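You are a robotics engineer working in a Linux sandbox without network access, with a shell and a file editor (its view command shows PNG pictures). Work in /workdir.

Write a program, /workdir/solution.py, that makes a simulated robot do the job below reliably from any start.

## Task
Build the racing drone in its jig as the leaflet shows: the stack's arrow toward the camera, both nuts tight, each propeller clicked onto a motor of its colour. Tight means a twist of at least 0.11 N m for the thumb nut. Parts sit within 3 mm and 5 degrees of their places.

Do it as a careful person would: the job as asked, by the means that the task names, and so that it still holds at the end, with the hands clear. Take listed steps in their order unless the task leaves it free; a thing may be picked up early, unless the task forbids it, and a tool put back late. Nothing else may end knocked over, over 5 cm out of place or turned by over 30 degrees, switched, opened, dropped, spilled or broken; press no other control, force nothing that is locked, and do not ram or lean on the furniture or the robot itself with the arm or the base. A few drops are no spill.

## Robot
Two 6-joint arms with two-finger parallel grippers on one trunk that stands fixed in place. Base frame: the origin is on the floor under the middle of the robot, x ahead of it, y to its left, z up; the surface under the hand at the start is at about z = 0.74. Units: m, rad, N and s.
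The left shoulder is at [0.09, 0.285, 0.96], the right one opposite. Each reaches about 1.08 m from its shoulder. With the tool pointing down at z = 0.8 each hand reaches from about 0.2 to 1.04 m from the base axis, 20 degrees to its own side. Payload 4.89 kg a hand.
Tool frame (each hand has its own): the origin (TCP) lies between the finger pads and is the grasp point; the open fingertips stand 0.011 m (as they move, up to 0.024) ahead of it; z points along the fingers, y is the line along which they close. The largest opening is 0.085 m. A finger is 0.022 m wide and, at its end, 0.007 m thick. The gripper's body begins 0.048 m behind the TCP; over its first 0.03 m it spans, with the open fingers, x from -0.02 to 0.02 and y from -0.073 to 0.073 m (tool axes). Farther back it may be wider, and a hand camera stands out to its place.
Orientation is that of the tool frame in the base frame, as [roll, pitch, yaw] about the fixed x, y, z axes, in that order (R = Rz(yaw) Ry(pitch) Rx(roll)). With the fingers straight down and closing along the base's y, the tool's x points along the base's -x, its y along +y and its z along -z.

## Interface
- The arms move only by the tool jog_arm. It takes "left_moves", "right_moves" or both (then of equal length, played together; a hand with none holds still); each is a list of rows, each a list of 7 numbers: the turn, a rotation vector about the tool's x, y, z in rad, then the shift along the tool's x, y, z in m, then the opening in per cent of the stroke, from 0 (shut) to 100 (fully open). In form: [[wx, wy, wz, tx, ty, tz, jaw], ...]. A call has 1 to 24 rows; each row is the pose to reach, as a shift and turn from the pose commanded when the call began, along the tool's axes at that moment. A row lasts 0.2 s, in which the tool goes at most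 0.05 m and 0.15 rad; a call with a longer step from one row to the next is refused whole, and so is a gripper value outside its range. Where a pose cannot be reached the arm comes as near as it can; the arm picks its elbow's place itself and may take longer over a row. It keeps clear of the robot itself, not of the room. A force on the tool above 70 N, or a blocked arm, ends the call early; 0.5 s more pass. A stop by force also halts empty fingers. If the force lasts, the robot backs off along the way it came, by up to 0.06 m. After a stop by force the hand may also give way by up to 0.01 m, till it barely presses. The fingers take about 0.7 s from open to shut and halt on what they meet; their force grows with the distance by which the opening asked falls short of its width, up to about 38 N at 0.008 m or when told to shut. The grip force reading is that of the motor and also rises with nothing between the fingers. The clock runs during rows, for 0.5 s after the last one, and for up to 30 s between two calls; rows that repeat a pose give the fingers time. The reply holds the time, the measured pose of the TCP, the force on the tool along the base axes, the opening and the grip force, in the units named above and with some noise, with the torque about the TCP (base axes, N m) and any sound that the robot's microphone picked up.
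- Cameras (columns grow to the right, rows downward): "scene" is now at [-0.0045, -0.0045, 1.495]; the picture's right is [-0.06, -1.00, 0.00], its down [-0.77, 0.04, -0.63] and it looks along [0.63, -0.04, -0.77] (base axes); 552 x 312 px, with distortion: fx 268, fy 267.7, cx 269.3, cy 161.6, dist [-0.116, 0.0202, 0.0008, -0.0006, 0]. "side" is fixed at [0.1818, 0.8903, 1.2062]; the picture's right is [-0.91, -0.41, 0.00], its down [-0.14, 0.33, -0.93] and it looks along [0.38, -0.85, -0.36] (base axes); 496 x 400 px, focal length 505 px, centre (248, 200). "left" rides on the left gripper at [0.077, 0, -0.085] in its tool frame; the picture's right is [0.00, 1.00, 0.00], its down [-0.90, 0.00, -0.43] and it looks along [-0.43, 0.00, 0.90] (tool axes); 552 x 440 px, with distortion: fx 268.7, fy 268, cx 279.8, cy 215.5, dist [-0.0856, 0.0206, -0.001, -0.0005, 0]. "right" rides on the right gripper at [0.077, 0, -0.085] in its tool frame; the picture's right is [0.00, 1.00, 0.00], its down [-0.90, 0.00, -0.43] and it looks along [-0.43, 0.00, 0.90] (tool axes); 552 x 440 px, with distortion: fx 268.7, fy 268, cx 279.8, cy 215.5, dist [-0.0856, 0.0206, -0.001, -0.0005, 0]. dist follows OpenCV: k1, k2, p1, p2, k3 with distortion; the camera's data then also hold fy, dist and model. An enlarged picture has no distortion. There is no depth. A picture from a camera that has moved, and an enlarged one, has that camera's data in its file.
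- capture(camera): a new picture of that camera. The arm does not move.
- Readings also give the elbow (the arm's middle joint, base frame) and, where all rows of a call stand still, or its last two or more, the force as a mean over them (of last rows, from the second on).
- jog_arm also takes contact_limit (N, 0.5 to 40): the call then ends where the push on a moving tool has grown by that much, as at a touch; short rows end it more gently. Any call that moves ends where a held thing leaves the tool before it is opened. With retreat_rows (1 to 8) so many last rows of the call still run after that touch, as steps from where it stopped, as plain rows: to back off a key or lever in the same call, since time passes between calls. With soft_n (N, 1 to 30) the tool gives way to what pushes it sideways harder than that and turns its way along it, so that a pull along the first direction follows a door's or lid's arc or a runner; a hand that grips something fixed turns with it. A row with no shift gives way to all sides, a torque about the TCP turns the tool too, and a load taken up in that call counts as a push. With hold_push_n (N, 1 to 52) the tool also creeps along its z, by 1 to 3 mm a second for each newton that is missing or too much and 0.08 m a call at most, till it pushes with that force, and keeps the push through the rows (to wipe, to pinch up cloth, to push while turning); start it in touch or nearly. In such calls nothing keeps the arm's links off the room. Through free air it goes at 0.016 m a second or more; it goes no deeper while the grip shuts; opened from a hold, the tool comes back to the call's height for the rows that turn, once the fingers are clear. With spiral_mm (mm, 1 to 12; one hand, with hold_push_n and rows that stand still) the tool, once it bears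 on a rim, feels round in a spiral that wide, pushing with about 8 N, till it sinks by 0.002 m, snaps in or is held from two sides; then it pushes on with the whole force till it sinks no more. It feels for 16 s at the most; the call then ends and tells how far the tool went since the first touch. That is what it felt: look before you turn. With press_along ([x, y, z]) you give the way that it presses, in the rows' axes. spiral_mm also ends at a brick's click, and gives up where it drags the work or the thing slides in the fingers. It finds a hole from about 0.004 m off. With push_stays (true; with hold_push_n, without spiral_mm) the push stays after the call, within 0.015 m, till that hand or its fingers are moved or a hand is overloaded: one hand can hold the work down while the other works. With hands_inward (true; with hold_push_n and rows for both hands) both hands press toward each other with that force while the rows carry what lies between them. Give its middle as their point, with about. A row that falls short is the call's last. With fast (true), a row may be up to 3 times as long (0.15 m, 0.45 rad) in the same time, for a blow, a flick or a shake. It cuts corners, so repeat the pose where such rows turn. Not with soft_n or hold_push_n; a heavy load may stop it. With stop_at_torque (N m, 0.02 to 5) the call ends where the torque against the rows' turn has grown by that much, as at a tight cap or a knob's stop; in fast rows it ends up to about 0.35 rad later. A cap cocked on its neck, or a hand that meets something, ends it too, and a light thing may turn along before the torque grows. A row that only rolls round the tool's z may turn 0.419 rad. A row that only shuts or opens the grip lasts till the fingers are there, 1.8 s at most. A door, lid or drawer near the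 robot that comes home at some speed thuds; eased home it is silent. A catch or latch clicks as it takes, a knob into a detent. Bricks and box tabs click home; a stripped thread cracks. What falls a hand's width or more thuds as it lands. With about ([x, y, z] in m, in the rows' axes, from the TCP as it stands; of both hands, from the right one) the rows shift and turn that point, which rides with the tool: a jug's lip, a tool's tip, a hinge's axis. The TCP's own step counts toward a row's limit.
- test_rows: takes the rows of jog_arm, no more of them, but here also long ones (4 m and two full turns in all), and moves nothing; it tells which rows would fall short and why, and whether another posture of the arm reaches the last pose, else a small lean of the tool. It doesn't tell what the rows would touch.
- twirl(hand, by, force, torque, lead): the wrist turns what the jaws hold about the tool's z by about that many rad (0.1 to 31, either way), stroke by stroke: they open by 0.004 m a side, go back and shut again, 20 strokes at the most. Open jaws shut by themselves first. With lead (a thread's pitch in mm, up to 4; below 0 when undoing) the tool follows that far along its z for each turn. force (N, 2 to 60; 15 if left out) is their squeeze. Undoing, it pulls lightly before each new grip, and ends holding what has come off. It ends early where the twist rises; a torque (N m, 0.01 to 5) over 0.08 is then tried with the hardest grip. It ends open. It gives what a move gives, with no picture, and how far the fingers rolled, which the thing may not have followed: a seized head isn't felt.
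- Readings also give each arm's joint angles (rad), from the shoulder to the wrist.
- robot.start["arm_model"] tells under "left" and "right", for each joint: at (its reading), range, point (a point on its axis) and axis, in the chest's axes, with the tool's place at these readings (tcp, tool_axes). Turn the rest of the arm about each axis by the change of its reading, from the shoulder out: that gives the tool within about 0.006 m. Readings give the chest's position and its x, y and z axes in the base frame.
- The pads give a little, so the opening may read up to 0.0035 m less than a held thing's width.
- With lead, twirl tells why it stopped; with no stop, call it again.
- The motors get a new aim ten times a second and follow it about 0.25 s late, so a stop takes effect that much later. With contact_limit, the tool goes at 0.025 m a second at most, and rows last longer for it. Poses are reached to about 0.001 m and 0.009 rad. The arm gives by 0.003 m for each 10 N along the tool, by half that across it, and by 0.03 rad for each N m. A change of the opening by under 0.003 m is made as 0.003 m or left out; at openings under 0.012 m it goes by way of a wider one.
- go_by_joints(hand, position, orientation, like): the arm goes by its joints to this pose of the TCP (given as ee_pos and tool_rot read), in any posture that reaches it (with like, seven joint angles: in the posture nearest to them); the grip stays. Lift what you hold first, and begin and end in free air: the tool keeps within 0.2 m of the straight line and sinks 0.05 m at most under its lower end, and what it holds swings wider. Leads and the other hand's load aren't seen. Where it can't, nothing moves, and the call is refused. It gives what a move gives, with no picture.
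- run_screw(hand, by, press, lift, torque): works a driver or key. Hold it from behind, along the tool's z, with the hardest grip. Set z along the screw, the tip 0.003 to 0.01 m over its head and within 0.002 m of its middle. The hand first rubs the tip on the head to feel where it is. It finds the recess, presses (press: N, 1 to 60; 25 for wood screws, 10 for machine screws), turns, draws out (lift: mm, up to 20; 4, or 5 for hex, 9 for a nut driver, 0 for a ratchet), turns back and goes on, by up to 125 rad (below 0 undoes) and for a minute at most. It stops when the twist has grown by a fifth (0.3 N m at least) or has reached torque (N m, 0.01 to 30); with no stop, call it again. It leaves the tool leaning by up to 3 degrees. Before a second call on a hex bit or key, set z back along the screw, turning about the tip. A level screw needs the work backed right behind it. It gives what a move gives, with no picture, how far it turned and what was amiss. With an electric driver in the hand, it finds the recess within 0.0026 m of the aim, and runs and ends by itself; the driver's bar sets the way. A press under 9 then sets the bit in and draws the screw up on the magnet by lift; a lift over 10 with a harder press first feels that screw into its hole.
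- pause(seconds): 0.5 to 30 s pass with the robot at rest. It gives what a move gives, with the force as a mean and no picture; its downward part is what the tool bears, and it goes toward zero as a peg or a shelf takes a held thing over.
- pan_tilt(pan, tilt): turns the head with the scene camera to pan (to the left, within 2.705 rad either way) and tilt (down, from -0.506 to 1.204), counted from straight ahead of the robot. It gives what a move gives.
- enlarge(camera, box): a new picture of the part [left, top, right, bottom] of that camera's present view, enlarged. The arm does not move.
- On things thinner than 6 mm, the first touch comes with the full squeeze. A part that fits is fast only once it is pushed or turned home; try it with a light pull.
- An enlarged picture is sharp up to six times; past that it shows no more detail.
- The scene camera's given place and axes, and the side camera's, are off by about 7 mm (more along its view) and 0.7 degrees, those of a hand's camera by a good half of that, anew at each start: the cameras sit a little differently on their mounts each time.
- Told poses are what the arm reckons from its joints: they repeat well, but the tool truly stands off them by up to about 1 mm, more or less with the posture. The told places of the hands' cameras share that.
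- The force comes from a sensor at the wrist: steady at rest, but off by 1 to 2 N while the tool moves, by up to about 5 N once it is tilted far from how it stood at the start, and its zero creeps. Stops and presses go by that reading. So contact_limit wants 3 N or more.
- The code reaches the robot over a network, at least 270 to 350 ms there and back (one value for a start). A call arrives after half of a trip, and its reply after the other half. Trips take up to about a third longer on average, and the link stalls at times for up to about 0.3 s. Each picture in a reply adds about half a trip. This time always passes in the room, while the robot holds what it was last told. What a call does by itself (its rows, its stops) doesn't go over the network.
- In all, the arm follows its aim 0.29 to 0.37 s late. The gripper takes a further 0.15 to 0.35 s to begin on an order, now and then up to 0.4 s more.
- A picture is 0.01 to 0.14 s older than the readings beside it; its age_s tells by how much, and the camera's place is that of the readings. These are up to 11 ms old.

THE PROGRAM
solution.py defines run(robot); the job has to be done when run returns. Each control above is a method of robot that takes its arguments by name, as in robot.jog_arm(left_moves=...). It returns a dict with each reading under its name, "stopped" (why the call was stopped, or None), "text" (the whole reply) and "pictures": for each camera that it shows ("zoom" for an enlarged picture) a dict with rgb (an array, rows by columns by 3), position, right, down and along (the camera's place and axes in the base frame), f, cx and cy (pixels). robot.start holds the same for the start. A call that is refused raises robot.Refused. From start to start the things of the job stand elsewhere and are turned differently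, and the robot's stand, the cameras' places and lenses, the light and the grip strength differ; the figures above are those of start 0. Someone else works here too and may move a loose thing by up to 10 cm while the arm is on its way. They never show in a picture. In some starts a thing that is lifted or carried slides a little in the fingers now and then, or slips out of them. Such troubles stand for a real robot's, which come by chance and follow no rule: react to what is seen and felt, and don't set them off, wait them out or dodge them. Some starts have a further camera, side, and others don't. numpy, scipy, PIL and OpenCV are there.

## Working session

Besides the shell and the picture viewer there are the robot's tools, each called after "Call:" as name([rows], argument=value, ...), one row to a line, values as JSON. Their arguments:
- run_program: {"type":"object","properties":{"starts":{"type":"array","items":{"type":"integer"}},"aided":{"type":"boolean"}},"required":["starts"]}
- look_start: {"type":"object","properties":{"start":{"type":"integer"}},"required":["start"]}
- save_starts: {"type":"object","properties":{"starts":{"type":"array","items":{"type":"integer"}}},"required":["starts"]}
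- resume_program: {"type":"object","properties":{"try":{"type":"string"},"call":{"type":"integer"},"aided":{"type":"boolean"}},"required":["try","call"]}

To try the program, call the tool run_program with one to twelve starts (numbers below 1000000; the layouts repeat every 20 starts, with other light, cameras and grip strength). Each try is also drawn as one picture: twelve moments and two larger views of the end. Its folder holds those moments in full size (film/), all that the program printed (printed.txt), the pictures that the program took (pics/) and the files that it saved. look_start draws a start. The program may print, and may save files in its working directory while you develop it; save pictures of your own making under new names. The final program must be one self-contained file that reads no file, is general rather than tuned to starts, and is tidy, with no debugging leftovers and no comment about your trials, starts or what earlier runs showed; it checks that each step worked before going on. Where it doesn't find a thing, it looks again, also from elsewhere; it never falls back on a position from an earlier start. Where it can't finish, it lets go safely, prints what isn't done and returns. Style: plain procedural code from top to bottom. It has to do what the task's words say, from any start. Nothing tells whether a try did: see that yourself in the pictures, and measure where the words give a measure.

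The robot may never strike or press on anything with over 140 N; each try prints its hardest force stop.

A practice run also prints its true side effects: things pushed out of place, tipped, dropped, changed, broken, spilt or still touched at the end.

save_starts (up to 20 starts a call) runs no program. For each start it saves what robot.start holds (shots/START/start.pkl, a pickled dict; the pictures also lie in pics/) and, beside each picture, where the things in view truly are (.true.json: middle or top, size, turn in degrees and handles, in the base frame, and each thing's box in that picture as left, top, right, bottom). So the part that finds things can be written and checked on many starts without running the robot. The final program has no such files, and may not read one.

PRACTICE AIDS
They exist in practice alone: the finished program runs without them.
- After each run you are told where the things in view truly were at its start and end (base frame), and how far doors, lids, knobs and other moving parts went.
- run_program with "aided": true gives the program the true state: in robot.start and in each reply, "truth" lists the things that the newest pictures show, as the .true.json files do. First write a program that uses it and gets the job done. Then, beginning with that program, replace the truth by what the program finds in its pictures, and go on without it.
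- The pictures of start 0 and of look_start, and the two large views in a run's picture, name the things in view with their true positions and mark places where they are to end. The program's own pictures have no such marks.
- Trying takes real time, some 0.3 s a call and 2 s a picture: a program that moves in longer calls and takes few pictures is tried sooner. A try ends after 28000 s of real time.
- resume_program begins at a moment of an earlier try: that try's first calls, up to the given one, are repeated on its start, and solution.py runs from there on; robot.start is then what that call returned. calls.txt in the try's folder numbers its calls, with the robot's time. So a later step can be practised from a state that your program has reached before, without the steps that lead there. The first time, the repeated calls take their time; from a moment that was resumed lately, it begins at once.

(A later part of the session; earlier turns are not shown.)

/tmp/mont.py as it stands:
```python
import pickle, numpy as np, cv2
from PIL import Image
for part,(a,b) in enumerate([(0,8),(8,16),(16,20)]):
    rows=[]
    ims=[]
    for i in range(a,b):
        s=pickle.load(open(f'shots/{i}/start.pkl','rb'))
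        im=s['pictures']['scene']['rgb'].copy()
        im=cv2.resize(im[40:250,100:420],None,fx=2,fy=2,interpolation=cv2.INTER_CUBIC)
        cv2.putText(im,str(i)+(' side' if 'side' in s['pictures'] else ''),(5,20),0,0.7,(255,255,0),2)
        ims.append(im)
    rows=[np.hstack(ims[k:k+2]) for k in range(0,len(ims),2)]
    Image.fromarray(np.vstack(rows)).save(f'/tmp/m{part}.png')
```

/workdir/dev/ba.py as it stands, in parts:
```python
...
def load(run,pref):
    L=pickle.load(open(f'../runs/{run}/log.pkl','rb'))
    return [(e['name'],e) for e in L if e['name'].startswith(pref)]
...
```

```bash
cd /workdir; ls; ls dev runs; cat dev/geo.py
```

```text
dev
pics
runs
shots
solution.py
start0
dev:
ba.py
dbg.py
e1.py
e2.py
e3.py
geo.py
lib0.py
m1.py
m2.py
m3.py
m4.py
m5.py
m6.py
mont.py
pm.py

runs:
002_start8
003_start8
004_start0
005_start16
006_start16
import cv2
import numpy as np
from scipy.spatial.transform import Rotation

MM = 0.001


# ---------------------------------------------------------------- poses (4 x 4 matrices)

def shift(x=0.0, y=0.0, z=0.0):
    T = np.eye(4)
    T[:3, 3] = x, y, z
    return T


def twist(v):
    """Pose from a rotation vector v[:3] and a shift v[3:]."""
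    T = shift(*v[3:])
    T[:3, :3] = cv2.Rodrigues(np.array(v[:3], float))[0]
    return T


def untwist(T):
    return np.r_[Rotation.from_matrix(T[:3, :3]).as_rotvec(), T[:3, 3]]


def turn(x=0.0, y=0.0, z=0.0):
    return twist([x, y, z, 0, 0, 0])


def flat(x, y, z, yaw):
    return shift(x, y, z) @ turn(z=yaw)


def inv(T):
    return np.linalg.inv(T)


def apply(T, points):
    return np.asarray(points, float) @ T[:3, :3].T + T[:3, 3]


def wrap(angle):
    return (angle + np.pi) % (2 * np.pi) - np.pi


def yaw_of(T):
    return np.arctan2(T[1, 0] - T[0, 1], T[0, 0] + T[1, 1])


def tilt_of(T):
    return np.arccos(np.clip(T[2, 2], -1, 1))


# ---------------------------------------------------------------- wire models (drawn in mm)

def new_model():
    return {"edges": [], "rods": [], "solids": []}


def ring(x, y, r, n=24):
    a = (np.arange(n) + 0.5) * 2 * np.pi / n
    return np.c_[x + r * np.cos(a), y + r * np.sin(a)]


def rectangle(x0, x1, y0, y1, r=0.0):
    corners = [(x1 - r, y1 - r), (x0 + r, y1 - r), (x0 + r, y0 + r), (x1 - r, y0 + r)]
    if r == 0:
        return np.array(corners, float)
    return np.array([(x + r * np.cos(a), y + r * np.sin(a)) for k, (x, y) in enumerate(corners)
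                     for a in (k + np.linspace(0, 1, 5)) * np.pi / 2])


def add_line(model, a, b, face1, face2, step):
    """Sample points of a straight edge; it shows where one of its two faces does."""
    a, b = np.array(a, float), np.array(b, float)
    length = np.linalg.norm(b - a)
    n = max(1, round(length / step))
    for s in (np.arange(n) + 0.5) / n:
        model["edges"].append(np.r_[(a + s * (b - a)) * MM, (b - a) / length, face1, face2])


def sides_of(outline):
    for a, b in zip(outline, np.roll(outline, -1, axis=0)):
        out = np.array([b[1] - a[1], a[0] - b[0], 0.0])
        yield a, b, out / np.linalg.norm(out)


def add_mark(model, outline, z, step=1.5):
    """An outline on a top face: a print or the rim of a hole."""
    for a, b, _ in sides_of(outline):
        add_line(model, [*a, z], [*b, z], (0, 0, 1), (0, 0, 1), step)


def add_solid(model, outline, z0, z1):
    """A convex prism that hides what lies behind it."""
    planes = [[*out, out[:2] @ a * MM] for a, _, out in sides_of(outline)]
    model["solids"].append(np.array(planes + [[0, 0, 1, z1 * MM], [0, 0, -1, -z0 * MM]]))


def add_prism(model, outline, z0, z1, step=1.5, foot=True, solid=True):
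    for a, b, out in sides_of(outline):
        add_line(model, [*a, z1], [*b, z1], (0, 0, 1), out, step)
        if foot:
            add_line(model, [*a, z0], [*b, z0], (0, 0, -1), out, step)
    if solid:
        add_solid(model, outline, z0, z1)


def add_rod(model, x, y, r, z0, z1, step=1.5):
    """The two flanks of an upright cylinder."""
    n = max(1, round((z1 - z0) / step))
    for s in (np.arange(n) + 0.5) / n:
        model["rods"].append(np.array([x, y, z0 + s * (z1 - z0), r]) * MM)


def add_cylinder(model, x, y, r, z0, z1, n=32, foot=True):
    add_prism(model, ring(x, y, r, n), z0, z1, 9, foot, False)
    add_rod(model, x, y, r, z0, z1)
    add_solid(model, ring(x, y, r, 10), z0, z1)


def add_pin(model, x, y, r, z0, z1, tip, cone):
    add_rod(model, x, y, r, z0, z1 - cone)
    add_mark(model, ring(x, y, tip, 10), z1, 9)
    add_solid(model, ring(x, y, r, 8), z0, z1 - cone)


def finish(model):
    return {"edges": np.array(model["edges"]).reshape(-1, 12), "rods": np.array(model["rods"]).reshape(-1, 4),
            "solids": model["solids"]}


# ---------------------------------------------------------------- pictures

def project(view, points):
    c = apply(inv(view["T"]), points)
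    x, y = c[..., 0] / np.maximum(c[..., 2], 1e-3), c[..., 1] / np.maximum(c[..., 2], 1e-3)
    k1, k2, p1, p2 = view["dist"][:4]
    r2 = np.minimum(x * x + y * y, 4.0)
    k = 1 + k1 * r2 + k2 * r2 * r2
    u = x * k + 2 * p1 * x * y + p2 * (r2 + 2 * x * x)
    v = y * k + 2 * p2 * x * y + p1 * (r2 + 2 * y * y)
    return np.stack([view["K"][0, 0] * u + view["K"][0, 2], view["K"][1, 1] * v + view["K"][1, 2]], -1)


def on_plane(view, pixels, z):
    """Where the rays through these pixels meet the level z."""
    xy = cv2.undistortPoints(np.array(pixels, float).reshape(-1, 1, 2), view["K"], view["dist"]).reshape(-1, 2)
    rays = np.c_[xy, np.ones(len(xy))] @ view["T"][:3, :3].T
    eye = view["T"][:3, 3]
    return eye + rays * ((z - eye[2]) / np.minimum(rays[:, 2], -1e-3))[:, None]


def hidden(eye, points, solids, margin):
    """Which points lie behind one of the convex solids, each grown by margin."""
    gone = np.zeros(len(points), bool)
    for planes in solids:
        room = planes[:, 3] + margin - planes[:, :3] @ eye
        rate = (points - eye) @ planes[:, :3].T
        t = room / np.where(np.abs(rate) < 1e-12, 1e-12, rate)
        enter = np.where(rate < -1e-12, t, 0).max(1)
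        leave = np.where(rate < -1e-12, 1, t).min(1)
        gone |= np.maximum(enter, 0) < np.minimum(leave, 1)
    return gone


def visible_edges(model, T, view, blockers=()):
    """Points and directions, in the model's frame, of its edges that this view can see."""
    eye = apply(inv(T), view["T"][:3, 3])
    edges, rods = model["edges"], model["rods"]
    sight = eye - edges[:, :3]
    sight /= np.linalg.norm(sight, axis=1, keepdims=True)
    edges = edges[np.maximum((sight * edges[:, 6:9]).sum(1), (sight * edges[:, 9:]).sum(1)) > 0.12]
    points, along = [edges[:, :3]], [edges[:, 3:6]]
    sight = eye - rods[:, :3]
    reach = np.linalg.norm(sight[:, :2], axis=1)
    aslant = reach > np.maximum(0.15 * np.abs(sight[:, 2]), 1.5 * rods[:, 3])
    for side in (-1, 1):
        a = np.arctan2(sight[aslant, 1], sight[aslant, 0]) + side * np.arccos(rods[aslant, 3] / reach[aslant])
        points.append(rods[aslant, :3] + rods[aslant, 3:] * np.c_[np.cos(a), np.sin(a), 0 * a])
        along.append(np.tile([0.0, 0.0, 1.0], (len(a), 1)))
    points, along = np.vstack(points), np.vstack(along)
    world = apply(T, points)
    pixels = project(view, world)
    keep = ((pixels > 4) & (pixels < np.array(view["rgb"].shape[1::-1]) - 5)).all(1)
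    keep &= ~hidden(eye, points, model["solids"], -0.2 * MM)
    for solids, place in list(blockers) + view["blockers"]:
        back = inv(place)
        keep &= ~hidden(apply(back, view["T"][:3, 3]), apply(back, world), solids, 0.3 * MM)
    return points[keep], along[keep]


def edge_pixels(view, T, points, along):
    """The edges in the picture: their pixels and unit normals."""
    pixels = project(view, apply(T, points))
    d = project(view, apply(T, points + along * 0.1 * MM)) - pixels
    return pixels, np.c_[-d[:, 1], d[:, 0]] / (np.linalg.norm(d, axis=1, keepdims=True) + 1e-9)


def edge_steps(view, pixels, normals, reach):
    """Colour steps across each edge within reach pixels: their offsets and strengths (0 where none)."""
    s = np.arange(-reach - 1.5, reach + 1.6, 0.5)
    profile = 0
    for aside in (-1.0, 0.0, 1.0):
        at = pixels[:, None] + normals[:, None] * s[None, :, None] + aside * normals[:, None, ::-1] * (1, -1)
        profile = profile + cv2.remap(view["image"], at.astype(np.float32), None, cv2.INTER_LINEAR,
                                      borderMode=cv2.BORDER_REPLICATE) / 3
    step = np.sqrt(((profile[:, 4:] - profile[:, :-4]) ** 2).mean(2))
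    before, here, after = step[:, :-2], step[:, 1:-1], step[:, 2:]
    peak = (here >= before) & (here > after)
    offset = s[3:-3] + 0.25 * (before - after) / np.minimum(before - 2 * here + after, -1e-6) * peak
    return offset, np.where(peak, here, 0)


def match_edges(view, pixels, normals, spread):
    """For each edge point the likeliest colour step: its offset and a weight from 0 to 1."""
    offset, strength = edge_steps(view, pixels, normals, np.ceil(2.5 * spread))
    clear = strength ** 2 / (strength ** 2 + view["grain"] ** 2) * (strength > 0.5 * view["grain"])
    liking = clear * (strength / (strength.max(1, keepdims=True) + 1e-6)) ** 0.7 * np.exp(-0.5 * (offset / spread) ** 2)
    best = np.arange(len(pixels)), liking.argmax(1)
    return offset[best], clear[best]


def make_view(picture, fix=np.eye(4), blockers=()):
    told = shift(*picture["position"])
    told[:3, :3] = Rotation.from_matrix(np.c_[picture["right"], picture["down"], picture["along"]]).as_matrix()
    K = np.array([[picture["f"], 0, picture["cx"] - 0.5], [0, picture.get("fy", picture["f"]), picture["cy"] - 0.5], [0, 0, 1]])
    image = cv2.GaussianBlur(picture["rgb"].astype(np.float32), (0, 0), 0.6)
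    grain = 4 + 3 * np.median(np.abs(image[:, 2:] - image[:, :-2]))
    return {"rgb": picture["rgb"], "image": image, "grain": grain, "told": told, "T": told @ fix, "K": K,
            "dist": np.array(picture.get("dist", np.zeros(5)), float), "blockers": list(blockers)}


def slope_maps(view, blur):
    """Gradient direction (as a doubled angle) and saturating strength of the picture at this blur."""
    image = cv2.GaussianBlur(view["image"], (0, 0), blur)
    gx, gy = cv2.Sobel(image, -1, 1, 0) / 4, cv2.Sobel(image, -1, 0, 1) / 4
    c, s, power = (gx * gx - gy * gy).mean(2), (2 * gx * gy).mean(2), (gx * gx + gy * gy).mean(2)
    size = np.sqrt(power) + 1e-6
    gain = size / (size + 2.5 * view["grain"] / (1 + blur)) / (power + 1e-6)
    return c * gain, s * gain


def search(model, starts, view, reach, step, blockers=(), keep=1):
    """Slide each start pose over a level grid; returns the best (score, pose) pairs."""
    centre = starts[0][:3, 3]
    scale = view["K"][0, 0] / np.linalg.norm(centre - view["T"][:3, 3])
    cos2, sin2 = slope_maps(view, max(0.5, 0.45 * step * scale))
    axis = np.arange(-round(reach / step), round(reach / step) + 1) * step
    grid = np.array([(x, y, 0) for x in axis for y in axis])
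    found = []
    for T in starts:
        points, along = visible_edges(model, T, view, blockers)
        if len(points) < 12:
            continue
        stride = max(1, len(points) // 200)
        points, along = points[::stride], along[::stride]
        _, n = edge_pixels(view, T, points, along)
        at = project(view, apply(T, points)[None] + grid[:, None]).astype(np.float32)
        agree = (cv2.remap(cos2, at, None, cv2.INTER_LINEAR) * (n[:, 0] ** 2 - n[:, 1] ** 2)
                 + cv2.remap(sin2, at, None, cv2.INTER_LINEAR) * 2 * n[:, 0] * n[:, 1])
        score = np.maximum(agree, -0.1).sum(1) / (len(points) + 10)
        found.append((score.max(), shift(*grid[score.argmax()]) @ T))
    return sorted(found, key=lambda item: -item[0])[:keep]


def refine(model, T, views, slack, spreads=(3, 2, 1.4, 1, 1), blockers=(), prior=None):
    """Fit the model's pose to the edges in the views.

    slack is how far the pose may plausibly differ from the prior (rad and m, in the model's axes).
    Returns the pose, the share of its visible edges that were found, and their number.
    """
    prior = T if prior is None else prior
    stiff = np.diag(1 / np.array(slack, float) ** 2)
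    nudges = [twist(v) for v in np.eye(6) * 1e-5]
    share, count = 0.0, 0
    for spread in spreads:
        seen = [(view, *visible_edges(model, T, view, blockers)) for view in views]
        seen = [item for item in seen if len(item[1])]
        count = sum(len(item[1]) for item in seen)
        if count < 12:
            return T, 0.0, count
        for _ in range(3):
            H, g, hits = stiff.copy(), -stiff @ untwist(inv(prior) @ T), 0.0
            for view, points, along in seen:
                pixels, normals = edge_pixels(view, T, points, along)
                offset, clear = match_edges(view, pixels, normals, spread)
                J = np.stack([((project(view, apply(T @ d, points)) - pixels) * normals).sum(1) for d in nudges], 1) / 1e-5
                weight = clear / (1 + (offset / (0.7 * spread)) ** 2) ** 2 / spread ** 2
                H += J.T @ (J * weight[:, None])
                g += J.T @ (weight * offset)
                hits += ((np.abs(offset) < 1.0) & (clear > 0.4)).sum()
            T = T @ twist(np.linalg.solve(H, g))
            share = hits / count
    return T, share, count
```

```bash
cd /workdir; cat dev/pm.py; cat dev/lib0.py; cat dev/dbg.py dev/mont.py
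```

```text
# parametric models for measuring
from geo import *
D=np.sqrt(.5)
def jig(q,m=None):
    m=new_model()
    add_prism(m,rectangle(-q['bx'],q['bx'],-q['by'],q['by']),-12,0,6,foot=False)
    for sx in(-1,1):
        for sy in(-1,1):
            add_cylinder(m,sx*q['pad'],sy*q['pad'],q['padr'],0,q['padh'],32)
            add_mark(m,ring(sx*q['scx'],sy*q['scy'],q['scr'],12),q['sch'],9)
            L=np.array([(q['kx0'],q['ky1']),(q['kx0'],q['ky0']),(q['kx1'],q['ky0']),(q['kx1'],q['ky2']),(q['kx2'],q['ky2']),(q['kx2'],q['ky1'])])*(sx,sy)+(q['kc'],0)
            add_prism(m,L if sx*sy>0 else L[::-1],0,q['kh'],2,solid=False)
            for a in ((q['kx0'],q['kx2'],q['ky0'],q['ky1']),(q['kx1'],q['kx2'],q['ky2'],q['ky1'])):
                xs=sorted([a[0]*sx+q['kc'],a[1]*sx+q['kc']]); ys=sorted([a[2]*sy,a[3]*sy]); add_solid(m,rectangle(*xs,*ys),0,q['kh'])
    add_mark(m,rectangle(q['lx0'],q['lx1'],-q['ly'],q['ly']),q['lz'],3)
    return m
JIG=dict(kc=-3,bx=120,by=119,pad=90,padr=14,padh=3,scx=40,scy=108,scr=3.6,sch=0.6,kx0=51,kx1=69.5,kx2=76.5,ky0=29.5,ky1=36.5,ky2=17,kh=6,lx0=-113,lx1=-99,ly=27.5,lz=0.1)
def bottom(q,m=None):
    m=m or new_model()
    add_prism(m,rectangle(q['pc']-q['px'],q['pc']+q['px'],-q['py'],q['py'],5),0,q['pt'],2)
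    for sx in(-1,1):
        add_pin(m,sx*q['st'],0,q['str'],q['pt']+2,q['sth'],q['sttip'],1.5)
        for sy in(-1,1):
            add_pin(m,sx*D*q['p1'],sy*D*q['p1'],q['pr'],q['pt'],q['h1'],q['tip'],2)
            add_pin(m,sx*D*q['p2'],sy*D*q['p2'],q['pr'],q['pt'],q['h2'],q['tip'],2)
    add_solid(m,rectangle(-77,-72,-13,13),0,6)
    return m
BOT=dict(pc=-3,px=69,py=29,pt=3,st=40,str=2.5,sth=49,sttip=1.5,p1=16,p2=34,pr=2,h1=9,h2=15,tip=0.8)
def arm(q):
    m=new_model()
    half=[(q['x0'],q['w0']-1),(q['x0']+1,q['w0']),(q['x1'],q['w0']),(q['x2'],q['w1']),(q['x3'],q['w1']),(q['x4'],q['w2']),(q['x5'],q['w2']),(q['x6'],q['w3'])]
    add_prism(m,np.array([(x,-y) for x,y in half]+half[::-1]),0,q['t'],1.5,solid=False)
    add_solid(m,rectangle(q['x0'],120,-q['w1'],q['w1']),0,q['t']); add_solid(m,ring(128,0,14,8),0,q['t'])
    add_prism(m,rectangle(q['tx0'],q['tx1'],-q['tw'],q['tw']),0,q['th'],foot=False)
    for x in (q['ha'],q['hb']): add_mark(m,ring(x,0,q['hr'],16),q['t'],9)
    add_cylinder(m,q['mx'],0,q['mr'],q['mz0'],q['mz1'],40)
    add_cylinder(m,q['mx'],0,q['cr'],q['mz1'],q['cz'],20,foot=False)
    add_pin(m,q['mx'],0,q['sr'],q['cz'],q['sz'],q['stip'],2)
    return m
ARM=dict(x0=10.5,w0=7.5,x1=44,x2=55.6,w1=6,x3=105.3,x4=118.5,w2=14,x5=135,x6=142,w3=6,t=6,tx0=72,tx1=86,tw=6.3,th=8,ha=16,hb=35,hr=2.4,mx=128,mr=14.5,mz0=8,mz1=22,cr=5.7,cz=24,sr=2.5,sz=33,stip=1.3)
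def stack(q):
    m=new_model()
    o=rectangle(-q['a'],q['a'],-q['a'],q['a'],q['r'])
    add_prism(m,o,q['z2'],q['z3']); add_prism(m,o,q['z0'],q['z1'])
    for sx in(-1,1):
        for sy in(-1,1):
            add_cylinder(m,sx*q['g'],sy*q['g'],q['gr'],q['z3'],q['gz'],16,foot=False)
            add_mark(m,ring(sx*q['g'],sy*q['g'],q['hr'],12),q['gz'],9)
    half=[(q['a0'],q['aw']),(q['a1'],q['aw']),(q['a1'],q['ah'])]
    add_mark(m,np.array([(x,-y) for x,y in half]+[(q['a2'],0)]+half[::-1]),q['z3'])
    add_prism(m,rectangle(q['c0'],q['c1'],-q['cw'],q['cw']),q['z3'],q['cz'],foot=False)
    return m
STACK=dict(a=19.5,r=3,z0=0.01,z1=1.6,z2=8.4,z3=10,g=15.25,gr=3.5,gz=11.5,hr=1.9,a0=-4,a1=7,a2=17,aw=2.7,ah=7.5,c0=-17,c1=-7,cw=5,cz=11)
def cam(q):
    m=new_model()
    add_prism(m,rectangle(-q['a'],q['a'],-q['w'],q['w']),0,q['h'])
    for sx in(-1,1):
        for sy in(-1,1): add_line(m,[sx*q['a'],sy*q['w'],0],[sx*q['a'],sy*q['w'],q['h']],(sx,0,0),(0,sy,0),1.5)
    for x in (q['l0'],q['l1']):
        o=ring(0,q['lz'],q['lr'],24)
        for a,b,out in sides_of(o):
            add_line(m,[x,*a],[x,*b],(1 if x==q['l1'] else -1,0,0),(0,out[0],out[1]),9)
    return m
CAM=dict(a=9,w=11,h=22,l0=12.3,l1=17.5,lr=6.8,lz=14)
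def nut(q):
    m=new_model(); add_cylinder(m,0,0,q['r'],0,q['h'],40); add_mark(m,ring(0,0,q['hr'],20),q['h'],9); return m
NUT=dict(r=8.8,h=12,hr=2.7)
def mid(q):
    m=new_model()
    add_prism(m,rectangle(q['x0'],q['x1'],-q['w'],q['w'],q['r']),0,q['t'],2)
    for sx in(-1,1):
        add_cylinder(m,sx*q['st'],0,q['sr'],q['t'],q['sz'],24); add_mark(m,ring(sx*q['st'],0,q['shr'],16),q['sz'],9)
        for sy in(-1,1):
            add_mark(m,ring(sx*D*q['p2'],sy*D*q['p2'],q['hr'],12),q['t'],9)
            add_pin(m,sx*q['g'],sy*q['g'],q['gr'],q['t'],q['gz'],q['gtip'],2)
    for sy in(-1,1):
        ys=sorted([sy*q['cy0'],sy*q['cy1']])
        add_prism(m,rectangle(q['cx0'],q['cx1'],*ys),q['t'],q['cz'])
    add_prism(m,rectangle(q['bx0'],q['bx1'],-q['by'],q['by']),q['t'],q['bz'],foot=False)
    add_prism(m,rectangle(q['fx0'],q['fx1'],-q['by'],q['by']),q['t'],q['fz'],foot=False)
    return m
MID=dict(x0=-72,x1=66,w=29,r=5,t=3,st=40,sr=5,sz=29,shr=2.75,p2=35,hr=2.6,g=15.25,gr=1.5,gz=18,gtip=0.7,cy0=12.5,cy1=13.5,cx0=-68,cx1=-48,cz=15,bx0=-47.5,bx1=-46.5,by=13.5,bz=15,fx0=-69.5,fx1=-68.5,fz=9)
def top(q):
    m=new_model()
    add_prism(m,rectangle(q['x0'],q['x1'],-q['w'],q['w'],q['r']),0,q['t'],2)
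    for sx in(-1,1): add_mark(m,ring(sx*q['st'],0,q['hr'],16),q['t'],9)
    add_prism(m,rectangle(q['px0'],q['px1'],-q['pw'],q['pw']),q['t'],q['pz'],2,foot=False)
    return m
TOP=dict(x0=-69,x1=63,w=22,r=7,t=3,st=40,hr=3,px0=-19,px1=19,pw=16,pz=4.5)
def prop(q):
    m=new_model(); add_cylinder(m,0,0,q['r'],0,q['h'],40); add_mark(m,ring(0,0,q['hr'],20),q['h'],9); return m
PROP=dict(r=7.5,h=10,hr=2.8)
import numpy as np, pickle, time, cv2
from PIL import Image
from scipy.spatial.transform import Rotation as Rot
np.set_printoptions(precision=4,suppress=True,linewidth=160)
def Rz(a): return Rot.from_euler('z',a).as_matrix()
DOWN=np.diag([-1.,1,-1])
class B:
    def __init__(s,robot):
        s.r=robot; s.last=robot.start
        s.cmd={h:s.meas(h) for h in('left','right')}
        s.jaw={h:100 for h in('left','right')}
        s.log=[]
    def meas(s,h):
        return np.array(s.last[h+'_ee_pos']),Rot.from_euler('xyz',s.last[h+'_tool_rot']).as_matrix()
    def move(s,h,p=None,R=None,jaw=None,step=0.045,hold=0,**kw):
        p0,R0=s.cmd[h]
        p=p0 if p is None else np.array(p,float); R=R0 if R is None else R
        if jaw is not None: s.jaw[h]=jaw
        d=R0.T@(p-p0); w=Rot.from_matrix(R0.T@R).as_rotvec()
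        n=int(max(1,np.ceil(np.linalg.norm(d)/step),np.ceil(np.linalg.norm(w)/0.14)))
        if n+hold>24:
            s.move(h,(p0+p)/2,R0@Rot.from_rotvec(w/2).as_matrix(),step=step,**kw); return s.move(h,p,R,step=step,hold=hold,**kw)
        rows=[[*(w*k/n),*(d*k/n),s.jaw[h]] for k in list(range(1,n+1))+[n]*hold]
        rows=[[float(x) for x in r] for r in rows]
        t=time.time()
        r=s.r.jog_arm(**{h+'_moves':rows},**kw); s.last=r
        s.cmd[h]=(p,R)
        pm,Rm=s.meas(h)
        print(f"t={r['t']:.1f} {h} n={n} to {p} err {(pm-p)*1e3} rot {Rot.from_matrix(Rm@R.T).as_rotvec()*1e3} F {r[h+'_ft_force']} open {r[h+'_opening']} g {r[h+'_gripper_force']} stop {r['stopped']} pics {list(r.get('pictures',{}))} real {time.time()-t:.1f}")
        if r['stopped']: s.cmd[h]=s.meas(h)
        return r
    def shot(s,h,name,box=None):
        t=time.time()
        r=s.r.capture(camera=h) if box is None else s.r.enlarge(camera=h,box=[float(x) for x in box])
        p=r['pictures']['zoom' if box is not None else h]
        Image.fromarray(p['rgb']).save(name+'.png')
        s.log.append(dict(name=name,cam=h,pic=p,box=box,meas={k:s.meas(k) for k in('left','right')},truth=r.get('truth')))
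        print('  shot',name,p['position'],p['f'],p['cx'],p['cy'],f'real {time.time()-t:.1f}')
        return p
    def box(s,h,X,zoom):
        c=s.r.start['pictures'][h]
        p,R=s.meas(h); 
        x=R.T@(np.array(X)-p)-[0.077,0,-0.085]
        a=0.4452
        u=x[1]; v=-np.cos(a)*x[0]-np.sin(a)*x[2]; w=-np.sin(a)*x[0]+np.cos(a)*x[2]
        u/=w; v/=w; r2=u*u+v*v; k=1+c['dist'][0]*r2+c['dist'][1]*r2*r2
        u=c['cx']+c['f']*u*k; v=c['cy']+c['fy']*v*k
        return [u-276/zoom,v-220/zoom,u+276/zoom,v+220/zoom]
    def dump(s): pickle.dump(s.log,open('log.pkl','wb'))
def find(truth,name):
    th=truth['things'] if isinstance(truth,dict) else truth
    return [t for t in th if t['name']==name]
from geo import *
from PIL import Image
import pickle
np.set_printoptions(precision=4,suppress=True,linewidth=170)
def overlay(view,items,up=2,spread=1.0,blockers=()):
    im=cv2.resize(view['rgb'],None,fx=up,fy=up,interpolation=cv2.INTER_CUBIC)
    for model,T in items:
        P,A=visible_edges(model,T,view,blockers)
        if not len(P): continue
        px,n=edge_pixels(view,T,P,A); off,cl=match_edges(view,px,n,spread)
        for p,o,c in zip(px,off,cl):
            q=((p+0.5)*up-0.5)*16
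            cv2.circle(im,(int(q[0]),int(q[1])),20,(0,255,0) if abs(o)<1 and c>0.4 else (255,0,255),-1,cv2.LINE_AA,4)
    return im
def save(ims,out,cols=2):
    from mont import mont
    mont(ims,out,cols,1,False)
import sys,numpy as np,cv2
from PIL import Image
def mont(files,out,cols=3,scale=1.0,label=True):
    ims=[]
    for f in files:
        im=np.array(Image.open(f).convert('RGB')) if isinstance(f,str) else f
        if scale!=1: im=cv2.resize(im,None,fx=scale,fy=scale,interpolation=cv2.INTER_CUBIC if scale>1 else cv2.INTER_AREA)
        if label and isinstance(f,str): cv2.putText(im,f.split('/')[-1][:-4],(4,16),0,0.5,(255,255,0),1)
        ims.append(im)
    H=max(i.shape[0] for i in ims);W=max(i.shape[1] for i in ims)
    rows=(len(ims)+cols-1)//cols
    M=np.zeros((rows*H,min(cols,len(ims))*W,3),np.uint8)
    for k,i in enumerate(ims): M[k//cols*H:k//cols*H+i.shape[0],k%cols*W:k%cols*W+i.shape[1]]=i
    Image.fromarray(M).save(out)
if __name__=='__main__':
    mont(sys.argv[4:],sys.argv[1],int(sys.argv[2]),float(sys.argv[3]))
```

View /workdir/start0/pics/000_scene.png

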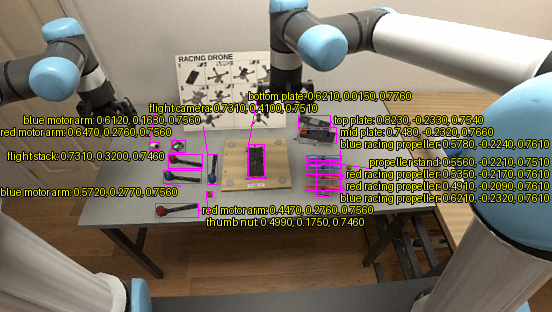

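```bash
cd /workdir; ls shots/0 shots/0/pics; ls runs/005_start16 runs/006_start16; python3 -c "
import json
d=json.load(open([__import__('glob').glob('shots/0/**/*scene*.true.json',recursive=True)][0][0]))
print(d if not isinstance(d,dict) else list(d))
for t in (d['things'] if isinstance(d,dict) else d): print(t)
"; cat dev/m6.py | head -60
```

```text
shots/0:
pics
start.pkl

shots/0/pics:
000_left.json
000_left.png
000_left.true.json
000_right.json
000_right.png
000_right.true.json
000_scene.json
000_scene.png
000_scene.true.json
000_side.json
000_side.png
000_side.true.json
runs/005_start16:
arm_-90_26_2.6.png
arm_-90_60_2.6.png
arm_-90_60_m.png
arm_-90_60_r.png
arm_0_0_2.6.png
arm_0_0_m.png
arm_0_0_r.png
arm_0_26_2.6.png
bp_-140_26_1.6.png
bp_-140_26_2.8.png
bp_-70_26_1.6.png
bp_-70_26_2.8.png
bp_-75_62_2.2.png
bp_-75_62_far.png
bp_-75_62_near.png
bp_-90_0_1.6.png
bp_-90_0_2.8.png
bp_0_26_1.6.png
bp_0_26_2.8.png
bp_130_10_1.6.png
bp_130_10_2.8.png
bp_70_26_1.6.png
bp_70_26_2.8.png
calls.txt
cam_-80_26_5.5.png
cam_-80_60_5.5.png
cam_0_0_5.5.png
cam_0_60_5.5.png
film
film.png
log.pkl
mid_0_0_2.6.png
mid_0_0_f.png
mid_0_26_2.6.png
mid_0_26_f.png
mid_50_60_2.6.png
mid_50_60_f.png
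mid_90_26_2.6.png
mid_90_26_f.png
nut_-80_26_5.5.png
nut_-80_60_5.5.png
nut_0_0_5.5.png
nut_0_60_5.5.png
pics
printed.txt
prop_0_0_2.6.png
prop_0_0_6.png
prop_0_62_2.6.png
prop_0_62_6.png
prop_70_55_2.6.png
prop_70_55_6.png
solution.py
stack_-80_26_5.5.png
stack_-80_60_5.5.png
stack_0_0_5.5.png
stack_0_60_5.5.png
top_0_0_2.6.png
top_30_26_2.6.png
top_90_55_2.6.png

runs/006_start16:
calls.txt
film
film.png
finger_0.png
finger_100.png
finger_25.png
finger_45.png
finger_70.png
fingerz_0.png
fingerz_100.png
fingerz_25.png
fingerz_45.png
fingerz_70.png
log.pkl
pics
printed.txt
solution.py
['time_s', 'things']
{'name': 'red motor arm', 'centre': [0.447, 0.276, 0.756], 'size': [0.132, 0.029, 0.033], 'yaw': 100.0, 'tilt': 0, 'foot_top_z': [0.74, 0.773], 'box': [155, 203, 198, 217]}
{'name': 'blue motor arm', 'centre': [0.572, 0.277, 0.756], 'size': [0.132, 0.029, 0.033], 'yaw': 79.0, 'tilt': 0, 'foot_top_z': [0.74, 0.773], 'box': [163, 170, 201, 183]}
{'name': 'red motor arm', 'centre': [0.647, 0.276, 0.756], 'size': [0.132, 0.029, 0.033], 'yaw': 74.0, 'tilt': 0, 'foot_top_z': [0.74, 0.773], 'box': [168, 154, 202, 168]}
{'name': 'blue motor arm', 'centre': [0.612, 0.168, 0.756], 'size': [0.132, 0.029, 0.033], 'yaw': 179.0, 'tilt': 0, 'foot_top_z': [0.74, 0.773], 'box': [207, 154, 217, 184]}
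{'name': 'mid plate', 'centre': [0.748, -0.232, 0.766], 'size': [0.058, 0.138, 0.029], 'yaw': 155.0, 'tilt': 7, 'foot_top_z': [0.743, 0.79], 'box': [299, 127, 336, 143]}
{'name': 'top plate', 'centre': [0.823, -0.233, 0.754], 'size': [0.044, 0.132, 0.005], 'yaw': 152.0, 'tilt': 0, 'foot_top_z': [0.752, 0.757], 'box': [298, 115, 330, 129]}
{'name': 'flight stack', 'centre': [0.731, 0.32, 0.746], 'size': [0.039, 0.039, 0.012], 'yaw': -130.0, 'tilt': 0, 'foot_top_z': [0.74, 0.751], 'box': [171, 140, 185, 152]}
{'name': 'flight camera', 'centre': [0.731, 0.41, 0.751], 'size': [0.022, 0.028, 0.022], 'yaw': -21.0, 'tilt': 0, 'foot_top_z': [0.74, 0.762], 'box': [149, 142, 159, 150]}
{'name': 'red racing propeller', 'centre': [0.491, -0.209, 0.761], 'size': [0.127, 0.015, 0.01], 'yaw': 84.0, 'tilt': 0, 'foot_top_z': [0.756, 0.766], 'box': [305, 185, 343, 190]}
{'name': 'blue racing propeller', 'centre': [0.578, -0.224, 0.761], 'size': [0.127, 0.015, 0.01], 'yaw': 77.0, 'tilt': 0, 'foot_top_z': [0.756, 0.766], 'box': [306, 164, 341, 169]}
{'name': 'red racing propeller', 'centre': [0.535, -0.217, 0.761], 'size': [0.127, 0.015, 0.01], 'yaw': 82.0, 'tilt': 0, 'foot_top_z': [0.756, 0.766], 'box': [305, 174, 342, 179]}
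{'name': 'blue racing propeller', 'centre': [0.621, -0.232, 0.761], 'size': [0.127, 0.015, 0.01], 'yaw': 80.0, 'tilt': 0, 'foot_top_z': [0.756, 0.766], 'box': [306, 155, 341, 160]}
{'name': 'thumb nut', 'centre': [0.499, 0.175, 0.746], 'size': [0.018, 0.018, 0.012], 'yaw': -96.0, 'tilt': 0, 'foot_top_z': [0.74, 0.752], 'box': [206, 191, 212, 197]}
{'name': 'thumb nut', 'centre': [0.581, -0.322, 0.746], 'size': [0.018, 0.018, 0.012], 'yaw': -139.0, 'tilt': 0, 'foot_top_z': [0.74, 0.752]}
{'name': 'bottom plate', 'centre': [0.621, 0.015, 0.776], 'size': [0.058, 0.143, 0.049], 'yaw': -90.0, 'tilt': 0, 'foot_top_z': [0.752, 0.801], 'box': [248, 144, 264, 178]}
{'name': 'propeller stand', 'centre': [0.556, -0.221, 0.751], 'size': [0.044, 0.17, 0.022], 'yaw': -100.0, 'tilt': 0, 'foot_top_z': [0.74, 0.762], 'box': [316, 157, 329, 196]}
from ba import *
L=load('006_start16','finger_')+load('005_start16','')
last=None
for n,e in L:
    v=make_view(e['pic']); p,R=e['meas'][e['cam']]; T=shift(*p); T[:3,:3]=R
    M=inv(T)@v['told']
    if last is None or np.abs(p-last).max()>0 or 'finger' in n: print(n.ljust(18),M[:3,3]*1e3,M[:3,2],M[:3,0])
    last=p
```

```bash
cd /workdir/runs/005_start16; python3 ../../dev/mont.py /tmp/m1.png 3 0.9 bp_0_26_1.6.png arm_0_26_2.6.png mid_0_26_2.6.png prop_0_0_2.6.png prop_0_62_2.6.png prop_70_55_6.png top_30_26_2.6.png stack_-80_26_5.5.png cam_-80_26_5.5.png; cd ../006_start16;  python3 ../../dev/mont.py /tmp/m2.png 3 0.9 finger_0.png finger_45.png finger_100.png ../../start0/pics/000_left.png ../../start0/pics/000_right.png ../../start0/pics/000_side.png
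```

```text
(no output)
```

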